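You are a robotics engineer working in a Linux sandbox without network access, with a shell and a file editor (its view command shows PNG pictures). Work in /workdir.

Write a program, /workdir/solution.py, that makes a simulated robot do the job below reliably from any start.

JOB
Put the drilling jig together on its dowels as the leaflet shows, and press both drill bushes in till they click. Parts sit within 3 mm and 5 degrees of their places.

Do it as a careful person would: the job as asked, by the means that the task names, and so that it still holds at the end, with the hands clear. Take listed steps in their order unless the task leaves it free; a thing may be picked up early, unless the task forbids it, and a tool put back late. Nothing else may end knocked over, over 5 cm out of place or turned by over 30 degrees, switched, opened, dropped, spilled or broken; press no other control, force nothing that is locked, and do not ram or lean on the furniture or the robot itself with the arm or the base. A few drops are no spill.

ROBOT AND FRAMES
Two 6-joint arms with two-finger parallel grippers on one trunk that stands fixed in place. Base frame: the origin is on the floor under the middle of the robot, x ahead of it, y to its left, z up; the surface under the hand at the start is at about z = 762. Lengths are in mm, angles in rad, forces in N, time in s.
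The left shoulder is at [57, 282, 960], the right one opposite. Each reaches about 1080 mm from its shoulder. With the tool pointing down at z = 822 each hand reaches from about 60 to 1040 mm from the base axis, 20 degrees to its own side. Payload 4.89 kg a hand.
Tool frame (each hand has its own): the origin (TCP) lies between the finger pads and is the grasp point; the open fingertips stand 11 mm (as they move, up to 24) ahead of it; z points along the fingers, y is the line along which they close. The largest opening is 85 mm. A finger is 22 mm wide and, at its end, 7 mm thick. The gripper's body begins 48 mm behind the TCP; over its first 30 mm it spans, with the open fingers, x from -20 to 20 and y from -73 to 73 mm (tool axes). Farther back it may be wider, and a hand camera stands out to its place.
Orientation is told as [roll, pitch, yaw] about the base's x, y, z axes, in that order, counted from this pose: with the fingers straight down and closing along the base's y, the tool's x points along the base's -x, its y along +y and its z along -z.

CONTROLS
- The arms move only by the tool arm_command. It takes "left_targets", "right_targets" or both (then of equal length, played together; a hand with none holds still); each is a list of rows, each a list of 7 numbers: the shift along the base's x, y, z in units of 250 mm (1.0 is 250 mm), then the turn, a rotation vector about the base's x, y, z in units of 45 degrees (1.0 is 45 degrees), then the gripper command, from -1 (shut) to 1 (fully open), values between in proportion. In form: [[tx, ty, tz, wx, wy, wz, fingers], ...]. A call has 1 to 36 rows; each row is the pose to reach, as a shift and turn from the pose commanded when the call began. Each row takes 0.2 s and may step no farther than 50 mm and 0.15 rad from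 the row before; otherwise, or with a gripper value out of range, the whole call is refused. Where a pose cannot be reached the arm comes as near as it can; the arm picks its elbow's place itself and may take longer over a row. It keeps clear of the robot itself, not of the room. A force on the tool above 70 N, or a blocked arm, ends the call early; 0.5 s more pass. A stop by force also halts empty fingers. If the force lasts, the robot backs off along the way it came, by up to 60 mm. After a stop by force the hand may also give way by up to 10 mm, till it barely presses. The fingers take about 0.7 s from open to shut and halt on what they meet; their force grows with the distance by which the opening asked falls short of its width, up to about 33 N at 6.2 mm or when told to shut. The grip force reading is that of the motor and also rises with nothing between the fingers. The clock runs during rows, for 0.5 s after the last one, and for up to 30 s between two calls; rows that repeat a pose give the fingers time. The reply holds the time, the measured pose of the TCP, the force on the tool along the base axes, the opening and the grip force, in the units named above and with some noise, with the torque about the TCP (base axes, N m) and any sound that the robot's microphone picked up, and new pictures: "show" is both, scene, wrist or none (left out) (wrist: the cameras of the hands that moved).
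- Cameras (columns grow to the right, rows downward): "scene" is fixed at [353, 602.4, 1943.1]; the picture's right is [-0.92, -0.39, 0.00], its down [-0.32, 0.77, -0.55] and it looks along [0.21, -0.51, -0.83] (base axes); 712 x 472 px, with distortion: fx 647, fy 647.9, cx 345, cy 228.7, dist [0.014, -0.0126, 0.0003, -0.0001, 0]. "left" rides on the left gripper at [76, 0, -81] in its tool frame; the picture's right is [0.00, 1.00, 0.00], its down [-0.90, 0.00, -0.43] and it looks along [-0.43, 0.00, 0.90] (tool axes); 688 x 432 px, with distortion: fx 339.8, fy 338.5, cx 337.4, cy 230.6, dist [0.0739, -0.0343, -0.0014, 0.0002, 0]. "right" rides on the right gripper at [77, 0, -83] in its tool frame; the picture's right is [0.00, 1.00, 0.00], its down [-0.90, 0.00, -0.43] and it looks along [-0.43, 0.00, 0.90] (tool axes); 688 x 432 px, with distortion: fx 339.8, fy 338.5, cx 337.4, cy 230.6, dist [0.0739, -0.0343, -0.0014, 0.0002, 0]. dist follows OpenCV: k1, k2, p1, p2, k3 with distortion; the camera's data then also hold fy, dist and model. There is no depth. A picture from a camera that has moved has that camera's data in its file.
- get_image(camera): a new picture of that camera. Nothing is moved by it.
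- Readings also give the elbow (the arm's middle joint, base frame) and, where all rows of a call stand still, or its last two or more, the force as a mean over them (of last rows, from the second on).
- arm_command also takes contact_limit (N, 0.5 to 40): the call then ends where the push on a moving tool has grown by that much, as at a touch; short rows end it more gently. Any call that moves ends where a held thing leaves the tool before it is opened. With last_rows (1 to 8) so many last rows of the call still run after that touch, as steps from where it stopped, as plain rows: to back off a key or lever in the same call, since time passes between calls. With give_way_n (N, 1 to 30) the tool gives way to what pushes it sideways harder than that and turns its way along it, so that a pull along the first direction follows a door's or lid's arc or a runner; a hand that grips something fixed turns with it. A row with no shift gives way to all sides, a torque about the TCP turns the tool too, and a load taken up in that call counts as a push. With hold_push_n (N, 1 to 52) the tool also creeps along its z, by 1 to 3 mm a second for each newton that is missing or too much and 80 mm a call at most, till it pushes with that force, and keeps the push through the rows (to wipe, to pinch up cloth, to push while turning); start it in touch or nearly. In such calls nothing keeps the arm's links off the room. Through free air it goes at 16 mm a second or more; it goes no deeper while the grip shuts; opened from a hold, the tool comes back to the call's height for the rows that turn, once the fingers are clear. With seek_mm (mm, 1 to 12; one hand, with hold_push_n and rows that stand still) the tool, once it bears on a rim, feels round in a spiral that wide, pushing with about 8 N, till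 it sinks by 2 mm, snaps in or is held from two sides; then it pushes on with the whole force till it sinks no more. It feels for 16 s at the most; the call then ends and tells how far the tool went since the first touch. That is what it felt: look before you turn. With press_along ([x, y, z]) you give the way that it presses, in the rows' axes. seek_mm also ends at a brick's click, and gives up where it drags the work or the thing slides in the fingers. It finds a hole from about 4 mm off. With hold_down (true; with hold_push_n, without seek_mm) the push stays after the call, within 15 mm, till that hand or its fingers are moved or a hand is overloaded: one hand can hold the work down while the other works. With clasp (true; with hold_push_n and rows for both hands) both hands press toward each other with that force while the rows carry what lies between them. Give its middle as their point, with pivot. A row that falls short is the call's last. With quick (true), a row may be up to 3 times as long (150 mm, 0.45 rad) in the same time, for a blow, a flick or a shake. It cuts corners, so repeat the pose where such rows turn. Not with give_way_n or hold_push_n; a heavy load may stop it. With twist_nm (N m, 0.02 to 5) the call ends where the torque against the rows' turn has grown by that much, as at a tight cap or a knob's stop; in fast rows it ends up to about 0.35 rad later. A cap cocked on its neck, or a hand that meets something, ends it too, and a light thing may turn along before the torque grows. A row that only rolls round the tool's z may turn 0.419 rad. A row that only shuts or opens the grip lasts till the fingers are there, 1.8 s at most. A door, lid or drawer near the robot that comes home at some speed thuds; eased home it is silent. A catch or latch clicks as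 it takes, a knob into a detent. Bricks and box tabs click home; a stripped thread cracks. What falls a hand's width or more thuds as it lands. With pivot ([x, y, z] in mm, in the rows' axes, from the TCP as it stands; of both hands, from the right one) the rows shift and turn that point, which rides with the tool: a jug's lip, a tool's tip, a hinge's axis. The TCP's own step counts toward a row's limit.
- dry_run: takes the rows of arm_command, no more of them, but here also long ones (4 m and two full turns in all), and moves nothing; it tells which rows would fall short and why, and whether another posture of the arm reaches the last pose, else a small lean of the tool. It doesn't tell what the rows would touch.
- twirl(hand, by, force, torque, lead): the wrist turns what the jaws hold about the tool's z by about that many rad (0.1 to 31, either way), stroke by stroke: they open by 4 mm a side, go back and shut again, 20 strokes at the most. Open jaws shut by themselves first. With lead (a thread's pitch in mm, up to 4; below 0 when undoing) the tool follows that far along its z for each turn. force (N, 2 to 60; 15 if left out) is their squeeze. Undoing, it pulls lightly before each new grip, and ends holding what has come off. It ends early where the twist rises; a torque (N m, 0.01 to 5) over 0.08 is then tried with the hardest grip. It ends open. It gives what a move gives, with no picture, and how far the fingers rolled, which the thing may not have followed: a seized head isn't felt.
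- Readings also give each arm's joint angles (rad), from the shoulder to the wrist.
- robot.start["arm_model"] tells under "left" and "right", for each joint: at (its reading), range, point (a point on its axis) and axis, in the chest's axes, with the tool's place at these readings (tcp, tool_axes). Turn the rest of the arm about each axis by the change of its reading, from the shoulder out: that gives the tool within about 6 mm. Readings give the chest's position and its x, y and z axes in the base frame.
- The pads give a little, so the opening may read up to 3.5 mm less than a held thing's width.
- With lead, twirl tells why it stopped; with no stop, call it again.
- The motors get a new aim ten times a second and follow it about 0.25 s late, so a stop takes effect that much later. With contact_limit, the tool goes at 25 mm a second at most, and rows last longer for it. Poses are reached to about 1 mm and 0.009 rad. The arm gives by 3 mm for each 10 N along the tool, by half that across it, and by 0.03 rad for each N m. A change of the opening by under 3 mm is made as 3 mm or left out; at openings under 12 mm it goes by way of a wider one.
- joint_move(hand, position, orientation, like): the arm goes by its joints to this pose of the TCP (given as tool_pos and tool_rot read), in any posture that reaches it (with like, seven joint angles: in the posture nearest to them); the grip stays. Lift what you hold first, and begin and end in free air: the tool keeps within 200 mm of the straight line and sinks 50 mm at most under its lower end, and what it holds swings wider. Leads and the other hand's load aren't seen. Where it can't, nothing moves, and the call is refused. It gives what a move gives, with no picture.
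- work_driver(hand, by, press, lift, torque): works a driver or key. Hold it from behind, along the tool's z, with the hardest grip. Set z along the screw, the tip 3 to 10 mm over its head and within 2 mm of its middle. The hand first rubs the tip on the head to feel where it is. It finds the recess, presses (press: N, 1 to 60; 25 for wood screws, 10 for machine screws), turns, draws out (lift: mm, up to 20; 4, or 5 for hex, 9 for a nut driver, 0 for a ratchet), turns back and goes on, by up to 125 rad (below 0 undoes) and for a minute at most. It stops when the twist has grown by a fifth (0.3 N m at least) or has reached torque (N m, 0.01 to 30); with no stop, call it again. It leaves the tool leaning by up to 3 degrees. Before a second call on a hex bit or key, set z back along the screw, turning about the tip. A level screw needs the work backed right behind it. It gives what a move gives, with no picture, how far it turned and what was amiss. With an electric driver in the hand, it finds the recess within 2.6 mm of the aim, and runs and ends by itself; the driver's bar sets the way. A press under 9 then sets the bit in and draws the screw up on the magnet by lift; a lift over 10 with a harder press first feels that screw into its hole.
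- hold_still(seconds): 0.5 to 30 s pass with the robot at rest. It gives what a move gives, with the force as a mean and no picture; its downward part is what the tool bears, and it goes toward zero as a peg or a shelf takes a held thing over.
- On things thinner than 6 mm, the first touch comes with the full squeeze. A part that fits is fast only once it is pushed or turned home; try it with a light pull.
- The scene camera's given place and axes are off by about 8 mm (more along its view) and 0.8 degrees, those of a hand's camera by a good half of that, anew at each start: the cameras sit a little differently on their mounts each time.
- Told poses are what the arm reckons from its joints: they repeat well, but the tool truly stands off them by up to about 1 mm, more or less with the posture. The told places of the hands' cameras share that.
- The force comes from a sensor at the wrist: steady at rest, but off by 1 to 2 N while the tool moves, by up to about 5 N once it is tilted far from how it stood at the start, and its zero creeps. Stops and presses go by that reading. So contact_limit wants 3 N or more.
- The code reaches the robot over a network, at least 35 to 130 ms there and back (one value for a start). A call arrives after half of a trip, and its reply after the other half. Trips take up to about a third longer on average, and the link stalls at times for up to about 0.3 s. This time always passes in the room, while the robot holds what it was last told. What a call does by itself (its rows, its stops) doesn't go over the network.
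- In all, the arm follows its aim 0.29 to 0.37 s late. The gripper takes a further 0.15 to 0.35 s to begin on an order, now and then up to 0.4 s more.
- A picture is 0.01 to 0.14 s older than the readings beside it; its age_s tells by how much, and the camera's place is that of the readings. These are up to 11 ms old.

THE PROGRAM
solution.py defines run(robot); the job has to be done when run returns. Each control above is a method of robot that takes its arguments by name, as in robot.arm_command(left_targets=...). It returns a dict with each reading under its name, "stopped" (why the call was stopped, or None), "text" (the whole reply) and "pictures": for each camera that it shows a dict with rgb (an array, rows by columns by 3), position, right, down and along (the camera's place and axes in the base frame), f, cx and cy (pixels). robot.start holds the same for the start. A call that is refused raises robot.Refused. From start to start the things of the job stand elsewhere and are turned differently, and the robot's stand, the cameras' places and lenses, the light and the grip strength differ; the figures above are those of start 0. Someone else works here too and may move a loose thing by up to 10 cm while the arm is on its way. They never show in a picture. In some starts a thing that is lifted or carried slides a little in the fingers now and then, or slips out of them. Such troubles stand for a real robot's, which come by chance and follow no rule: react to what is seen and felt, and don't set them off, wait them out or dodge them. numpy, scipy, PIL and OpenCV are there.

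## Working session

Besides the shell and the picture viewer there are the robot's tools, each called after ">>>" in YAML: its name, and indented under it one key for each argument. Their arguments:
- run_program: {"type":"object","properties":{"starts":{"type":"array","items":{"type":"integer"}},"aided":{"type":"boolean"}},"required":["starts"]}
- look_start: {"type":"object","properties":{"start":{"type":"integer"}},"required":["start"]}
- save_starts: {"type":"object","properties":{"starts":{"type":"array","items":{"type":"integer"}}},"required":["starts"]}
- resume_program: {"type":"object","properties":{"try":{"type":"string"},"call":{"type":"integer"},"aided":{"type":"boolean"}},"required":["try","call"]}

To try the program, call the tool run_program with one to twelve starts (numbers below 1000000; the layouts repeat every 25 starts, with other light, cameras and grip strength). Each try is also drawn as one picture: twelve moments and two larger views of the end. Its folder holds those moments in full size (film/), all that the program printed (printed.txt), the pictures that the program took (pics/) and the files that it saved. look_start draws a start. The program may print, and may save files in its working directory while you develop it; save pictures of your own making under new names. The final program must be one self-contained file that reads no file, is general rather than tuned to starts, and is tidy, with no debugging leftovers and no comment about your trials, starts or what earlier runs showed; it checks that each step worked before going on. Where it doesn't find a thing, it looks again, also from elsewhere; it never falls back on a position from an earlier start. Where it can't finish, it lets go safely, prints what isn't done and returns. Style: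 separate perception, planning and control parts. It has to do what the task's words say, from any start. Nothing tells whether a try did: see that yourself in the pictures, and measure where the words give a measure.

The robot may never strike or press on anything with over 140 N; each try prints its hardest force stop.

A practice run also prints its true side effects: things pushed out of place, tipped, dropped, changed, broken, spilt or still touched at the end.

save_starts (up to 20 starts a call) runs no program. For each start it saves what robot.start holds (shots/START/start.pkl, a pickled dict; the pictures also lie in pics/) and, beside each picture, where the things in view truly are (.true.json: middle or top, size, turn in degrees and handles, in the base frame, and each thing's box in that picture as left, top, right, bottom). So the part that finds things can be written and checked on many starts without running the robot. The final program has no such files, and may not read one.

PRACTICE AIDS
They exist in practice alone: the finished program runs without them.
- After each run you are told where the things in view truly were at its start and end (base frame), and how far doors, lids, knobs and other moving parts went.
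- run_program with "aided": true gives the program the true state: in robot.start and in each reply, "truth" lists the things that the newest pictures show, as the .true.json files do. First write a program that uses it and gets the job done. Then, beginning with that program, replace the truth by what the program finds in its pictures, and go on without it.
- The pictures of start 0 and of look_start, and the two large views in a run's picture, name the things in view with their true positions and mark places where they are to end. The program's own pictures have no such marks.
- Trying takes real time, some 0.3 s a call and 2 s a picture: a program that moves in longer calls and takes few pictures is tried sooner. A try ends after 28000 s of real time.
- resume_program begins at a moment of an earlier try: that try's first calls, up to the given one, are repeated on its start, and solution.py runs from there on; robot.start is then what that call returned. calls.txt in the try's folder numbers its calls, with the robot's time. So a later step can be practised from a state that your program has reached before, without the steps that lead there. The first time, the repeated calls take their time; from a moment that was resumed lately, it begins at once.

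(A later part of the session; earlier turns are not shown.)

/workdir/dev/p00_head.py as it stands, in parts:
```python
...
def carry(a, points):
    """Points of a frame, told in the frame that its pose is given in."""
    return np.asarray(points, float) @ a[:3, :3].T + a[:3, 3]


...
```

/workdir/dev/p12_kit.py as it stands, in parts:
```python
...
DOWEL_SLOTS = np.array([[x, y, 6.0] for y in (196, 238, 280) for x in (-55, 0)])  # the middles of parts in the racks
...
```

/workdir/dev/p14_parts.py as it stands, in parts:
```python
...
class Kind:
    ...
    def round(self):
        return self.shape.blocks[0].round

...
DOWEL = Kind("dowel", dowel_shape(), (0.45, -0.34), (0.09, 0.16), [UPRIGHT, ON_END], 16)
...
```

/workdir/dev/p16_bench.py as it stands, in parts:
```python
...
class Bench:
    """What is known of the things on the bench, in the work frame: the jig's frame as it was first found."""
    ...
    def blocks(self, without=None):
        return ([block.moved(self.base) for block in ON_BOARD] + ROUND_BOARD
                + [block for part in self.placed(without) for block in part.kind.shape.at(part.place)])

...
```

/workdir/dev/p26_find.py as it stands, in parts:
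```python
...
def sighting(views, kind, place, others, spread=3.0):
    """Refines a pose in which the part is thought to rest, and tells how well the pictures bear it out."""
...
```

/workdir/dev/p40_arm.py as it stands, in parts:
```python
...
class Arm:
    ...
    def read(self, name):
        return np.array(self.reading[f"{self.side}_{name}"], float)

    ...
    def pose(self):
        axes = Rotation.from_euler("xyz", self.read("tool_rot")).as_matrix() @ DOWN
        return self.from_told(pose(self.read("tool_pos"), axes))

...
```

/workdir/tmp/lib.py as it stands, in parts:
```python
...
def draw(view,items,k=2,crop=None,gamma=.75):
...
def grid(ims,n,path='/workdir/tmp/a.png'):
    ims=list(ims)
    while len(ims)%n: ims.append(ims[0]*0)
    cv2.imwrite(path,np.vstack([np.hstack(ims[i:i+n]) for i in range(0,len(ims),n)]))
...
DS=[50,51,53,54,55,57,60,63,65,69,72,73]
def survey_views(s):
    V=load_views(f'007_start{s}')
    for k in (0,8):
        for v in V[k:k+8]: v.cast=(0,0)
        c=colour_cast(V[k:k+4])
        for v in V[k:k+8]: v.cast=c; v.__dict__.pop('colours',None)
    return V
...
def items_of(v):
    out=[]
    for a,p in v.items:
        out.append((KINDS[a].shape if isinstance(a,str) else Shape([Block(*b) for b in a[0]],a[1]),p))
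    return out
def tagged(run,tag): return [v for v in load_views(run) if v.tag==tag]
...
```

>>> run_program:
  starts: [0]
  aided: true

```text
start 0: the program ran to its end; ended at 120 s after 101 calls; force stops 0; side effects: none; picture: runs/010_start0/film.png
truly, at the start (base frame, mm): backing pad middle [588.0, -177.0, 781.0], turned 20.0 degrees; backing pad middle [697.0, -350.0, 784.0], turned 142.0 degrees; long dowel middle [660.0, 210.0, 804.0], turned -90.0 degrees; long dowel middle [660.0, 168.0, 804.0], turned -90.0 degrees; long dowel middle [660.0, 126.0, 804.0], turned -90.0 degrees; long dowel middle [715.0, 210.0, 804.0], turned -90.0 degrees; long dowel middle [715.0, 168.0, 804.0], turned -90.0 degrees; long dowel middle [715.0, 126.0, 804.0], turned -90.0 degrees; long fence middle [865.0, -50.0, 789.0], turned -90.0 degrees; short guide middle [796.0, 228.0, 789.0], turned 119.0 degrees; end stop middle [813.0, -70.0, 789.0], turned -90.0 degrees; bush bridge middle [858.0, -295.0, 780.0], turned 0.0 degrees; drill bush middle [695.0, -282.0, 784.0], turned 81.0 degrees; drill bush middle [790.0, -408.0, 772.0], turned 2.0 degrees; jig base middle [715.0, -70.0, 786.0], turned -90.0 degrees; drill bit middle [850.0, 381.0, 826.0], turned -90.0 degrees
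truly, at the end (base frame, mm): backing pad middle [588.0, -177.0, 781.0], turned 20.0 degrees; backing pad middle [697.0, -350.0, 784.0], turned 142.0 degrees; long dowel middle [660.0, 210.0, 804.0], turned -90.0 degrees; long dowel middle [660.0, 168.0, 804.0], turned -90.0 degrees; long dowel middle [660.0, 126.0, 804.0], turned -90.0 degrees; long dowel middle [715.0, 210.0, 804.0], turned -90.0 degrees; long dowel middle [715.0, 168.0, 804.0], turned -90.0 degrees; long dowel middle [715.0, 126.0, 804.0], turned -90.0 degrees; long fence middle [865.0, -50.0, 789.0], turned -90.0 degrees; short guide middle [796.0, 228.0, 789.0], turned 119.0 degrees; end stop middle [813.0, -70.0, 789.0], turned -90.0 degrees; bush bridge middle [858.0, -295.0, 780.0], turned 0.0 degrees; drill bush middle [695.0, -282.0, 784.0], turned 81.0 degrees; drill bush middle [790.0, -408.0, 772.0], turned 2.0 degrees; drilling jig leaflet middle [990.0, -70.0, 905.0], turned -90.0 degrees; extraction switch middle [975.0, 248.0, 808.0], turned to 0.0 degrees (shut 0.0, open 90.0)
truly, parts that move: extraction switch turns from 0 (shut) to 90 (open) degrees: 0 at the start, 0 to 0 on the way, 0 at the end
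```

```bash
cd /workdir; cat runs/010_start0/log.txt
```

```text
big [-0.30 -0.60  0.10  0.06  0.30  0.06]
same [-0.50 -0.20  0.20 -0.03  0.17  0.06]
10 1 [-0.60 -0.20  0.00] [-0.50 -0.60  0.10] [-0.70 -0.60 -0.50] [-0.70 -0.40 -0.50] [-0.03  0.17  0.06]
4 1 [ 0.10 -0.10  0.00] [-0.10  0.00 -0.40] [ 0.20 -0.40 -0.10] [ 0.30 -0.10 -0.20] [-0.03  0.17  0.06]
4 3 [-0.20 -0.20  0.00] [-0.50  0.00  0.20] [-0.10 -0.20 -0.30] [-0.20 -0.20 -0.50] [-0.03  0.17  0.06]
2 1 [-0.60 -0.10  0.50] [-0.70  0.30  0.20] [-0.70  0.20  0.10] [-0.90  0.10  0.10] [-0.03  0.17  0.06]
2 4 [-0.30  0.10 -0.20] [-0.20  0.00  0.10] [-0.30  0.10  0.00] [0.00 0.10 0.20] [-0.03  0.17  0.06]
1.2 1 [-0.30 -0.70  0.10] [-0.80  0.30  0.20] [-0.70 -0.50 -0.30] [-0.70 -0.40  0.10] [-0.03  0.17  0.06]
1.2 4 [-0.30 -0.20  0.30] [-0.40 -0.30 -0.20] [-0.20 -0.30  0.20] [-0.30 -0.10 -0.20] [-0.03  0.17  0.06]
0.6 6 [-0.10 -0.10 -0.20] [-0.40 -0.20  0.10] [-0.40 -0.30  0.20] [-0.30 -0.10  0.20] [-0.03  0.17  0.06]
big [-0.50  0.00 -0.40  0.12 -0.10 -0.14]
same [-0.40  0.10 -0.20  0.06 -0.11 -0.03]
10 1 [-0.60  0.10 -0.40] [-0.30 -0.10  0.10] [-0.40 -0.10 -0.50] [-0.40 -0.10  0.10] [ 0.06 -0.11 -0.03]
4 1 [-0.70 -0.10 -0.10] [-0.50  0.10 -0.40] [-0.70  0.00  0.30] [-0.60 -0.30  0.00] [ 0.01 -0.11 -0.03]
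4 3 [-0.40 -0.10 -0.10] [-0.20 -0.30  0.10] [-0.20 -0.50 -0.10] [-0.50 -0.20 -0.10] [ 0.06 -0.11 -0.03]
2 1 [-0.30 -0.10 -0.20] [-0.10  0.20 -0.20] [-0.40 -0.20 -0.20] [-0.30 -0.10 -0.20] [ 0.06 -0.11 -0.03]
2 4 [-0.60  0.20 -0.20] [-1.10 -0.10  0.40] [-0.60 -0.30 -0.40] [-0.60 -0.20 -0.10] [ 0.06 -0.11 -0.03]
1.2 1 [-0.50  0.10  0.10] [-0.60  0.10  0.10] [-0.50  0.20  0.30] [-0.40  0.30 -0.30] [ 0.06 -0.11 -0.03]
1.2 4 [-0.40  0.00  0.20] [-0.50 -0.10 -0.30] [-0.60 -0.10  0.20] [-0.20 -0.10  0.10] [ 0.01 -0.11 -0.03]
0.6 6 [-0.30 -0.40  0.10] [-0.40 -0.40 -0.10] [-0.50 -0.60  0.00] [-0.30 -0.50 -0.30] [ 0.06 -0.11 -0.03]
```

```bash
cd /workdir; cat > tmp/t12.py <<'E'
exec(open('/workdir/tmp/lib.py').read())
np.set_printoptions(precision=2)
def merits(V,known):
    B=Bench()
    for p,sl in zip(B.parts[8:],DOWEL_SLOTS): p.place=pose(sl) if known else None
    return np.array([sighting(V,DOWEL,pose(sl),B.blocks(p),1.).merit for p,sl in zip(B.parts[8:],DOWEL_SLOTS)])
for s in DS[:6]:
    V=survey_views(s); V=V[4:8]+V[12:]; print(s,merits(V,0),merits(V,1))
for s in (0,9,21,24):
    V=tagged(f'008_start{s}','survey'); print(s,merits(V,0),merits(V,1))
for s in (9,21):
  for v in tagged(f'008_start{s}','take'):
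    if v.items[0][0] in('dowel','short guide'): print(s,v.items[0][1][:2,3].round(),merits([v],0))
E
python tmp/t12.py; python - <<'E'
exec(open('/workdir/tmp/lib.py').read())
J=tagged('008_start21','jig'); V=tagged('008_start0','survey')
grid([draw(v,items_of(v),1.9,(carry(v.tool,Z*40),118)) if 0 else cv2.resize(draw(v,items_of(v),2,(carry(v.tool,Z*30),200)),(640,640),interpolation=cv2.INTER_AREA) for v in (J[9],J[12])]+[cv2.resize(draw(V[k],[],4,((-28,238,0),80)),(640,640)) for k in (1,2)],2)
E
```

```text
50 [0.59 0.63 0.64 0.65 0.57 0.77] [0.59 0.63 0.64 0.65 0.57 0.77]
51 [0.61 0.67 0.65 0.75 0.58 0.69] [0.61 0.67 0.65 0.75 0.58 0.69]
53 [0.55 0.63 0.61 0.69 0.54 0.56] [0.55 0.63 0.61 0.69 0.54 0.56]
54 [0.53 0.61 0.61 0.73 0.61 0.71] [0.53 0.61 0.61 0.73 0.61 0.71]
55 [0.54 0.59 0.59 0.69 0.53 0.72] [0.54 0.59 0.59 0.69 0.53 0.72]
57 [0.54 0.59 0.53 0.63 0.48 0.74] [0.54 0.59 0.53 0.63 0.48 0.74]
0 [0.53 0.61 0.6  0.71 0.53 0.74] [0.53 0.61 0.6  0.71 0.53 0.74]
9 [0.62 0.66 0.64 0.76 0.66 0.72] [0.62 0.66 0.64 0.76 0.66 0.72]
21 [0.6  0.65 0.64 0.76 0.59 0.74] [0.6  0.65 0.64 0.76 0.59 0.74]
24 [0.64 0.64 0.66 0.73 0.6  0.6 ] [0.64 0.64 0.66 0.73 0.6  0.6 ]
9 [-56. 196.] [0.5  0.41 0.   0.   0.   0.53]
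9 [ -0. 238.] [0.06 0.   0.43 0.66 0.44 0.75]
9 [  0. 280.] [0.07 0.63 0.57 0.05 0.67 0.64]
9 [  1. 196.] [0.22 0.63 0.39 0.09 0.54 0.03]
9 [-55. 237.] [0.   0.   0.6  0.   0.57 0.  ]
9 [-55. 280.] [0.08 0.   0.09 0.   0.57 0.  ]
9 [103. 269.] [0. 0. 0. 0. 0. 0.]
21 [  0. 196.] [0.51 0.67 0.41 0.69 0.   0.56]
21 [  0. 238.] [0.52 0.   0.47 0.64 0.45 0.74]
21 [  0. 280.] [0.63 0.05 0.58 0.03 0.58 0.64]
21 [-55. 239.] [0.   0.   0.49 0.   0.57 0.  ]
21 [-55. 280.] [0.58 0.   0.07 0.   0.53 0.  ]
21 [-54. 196.] [0.52 0.   0.08 0.   0.09 0.  ]
21 [111. 241.] [0.   0.1  0.   0.06 0.   0.05]
```

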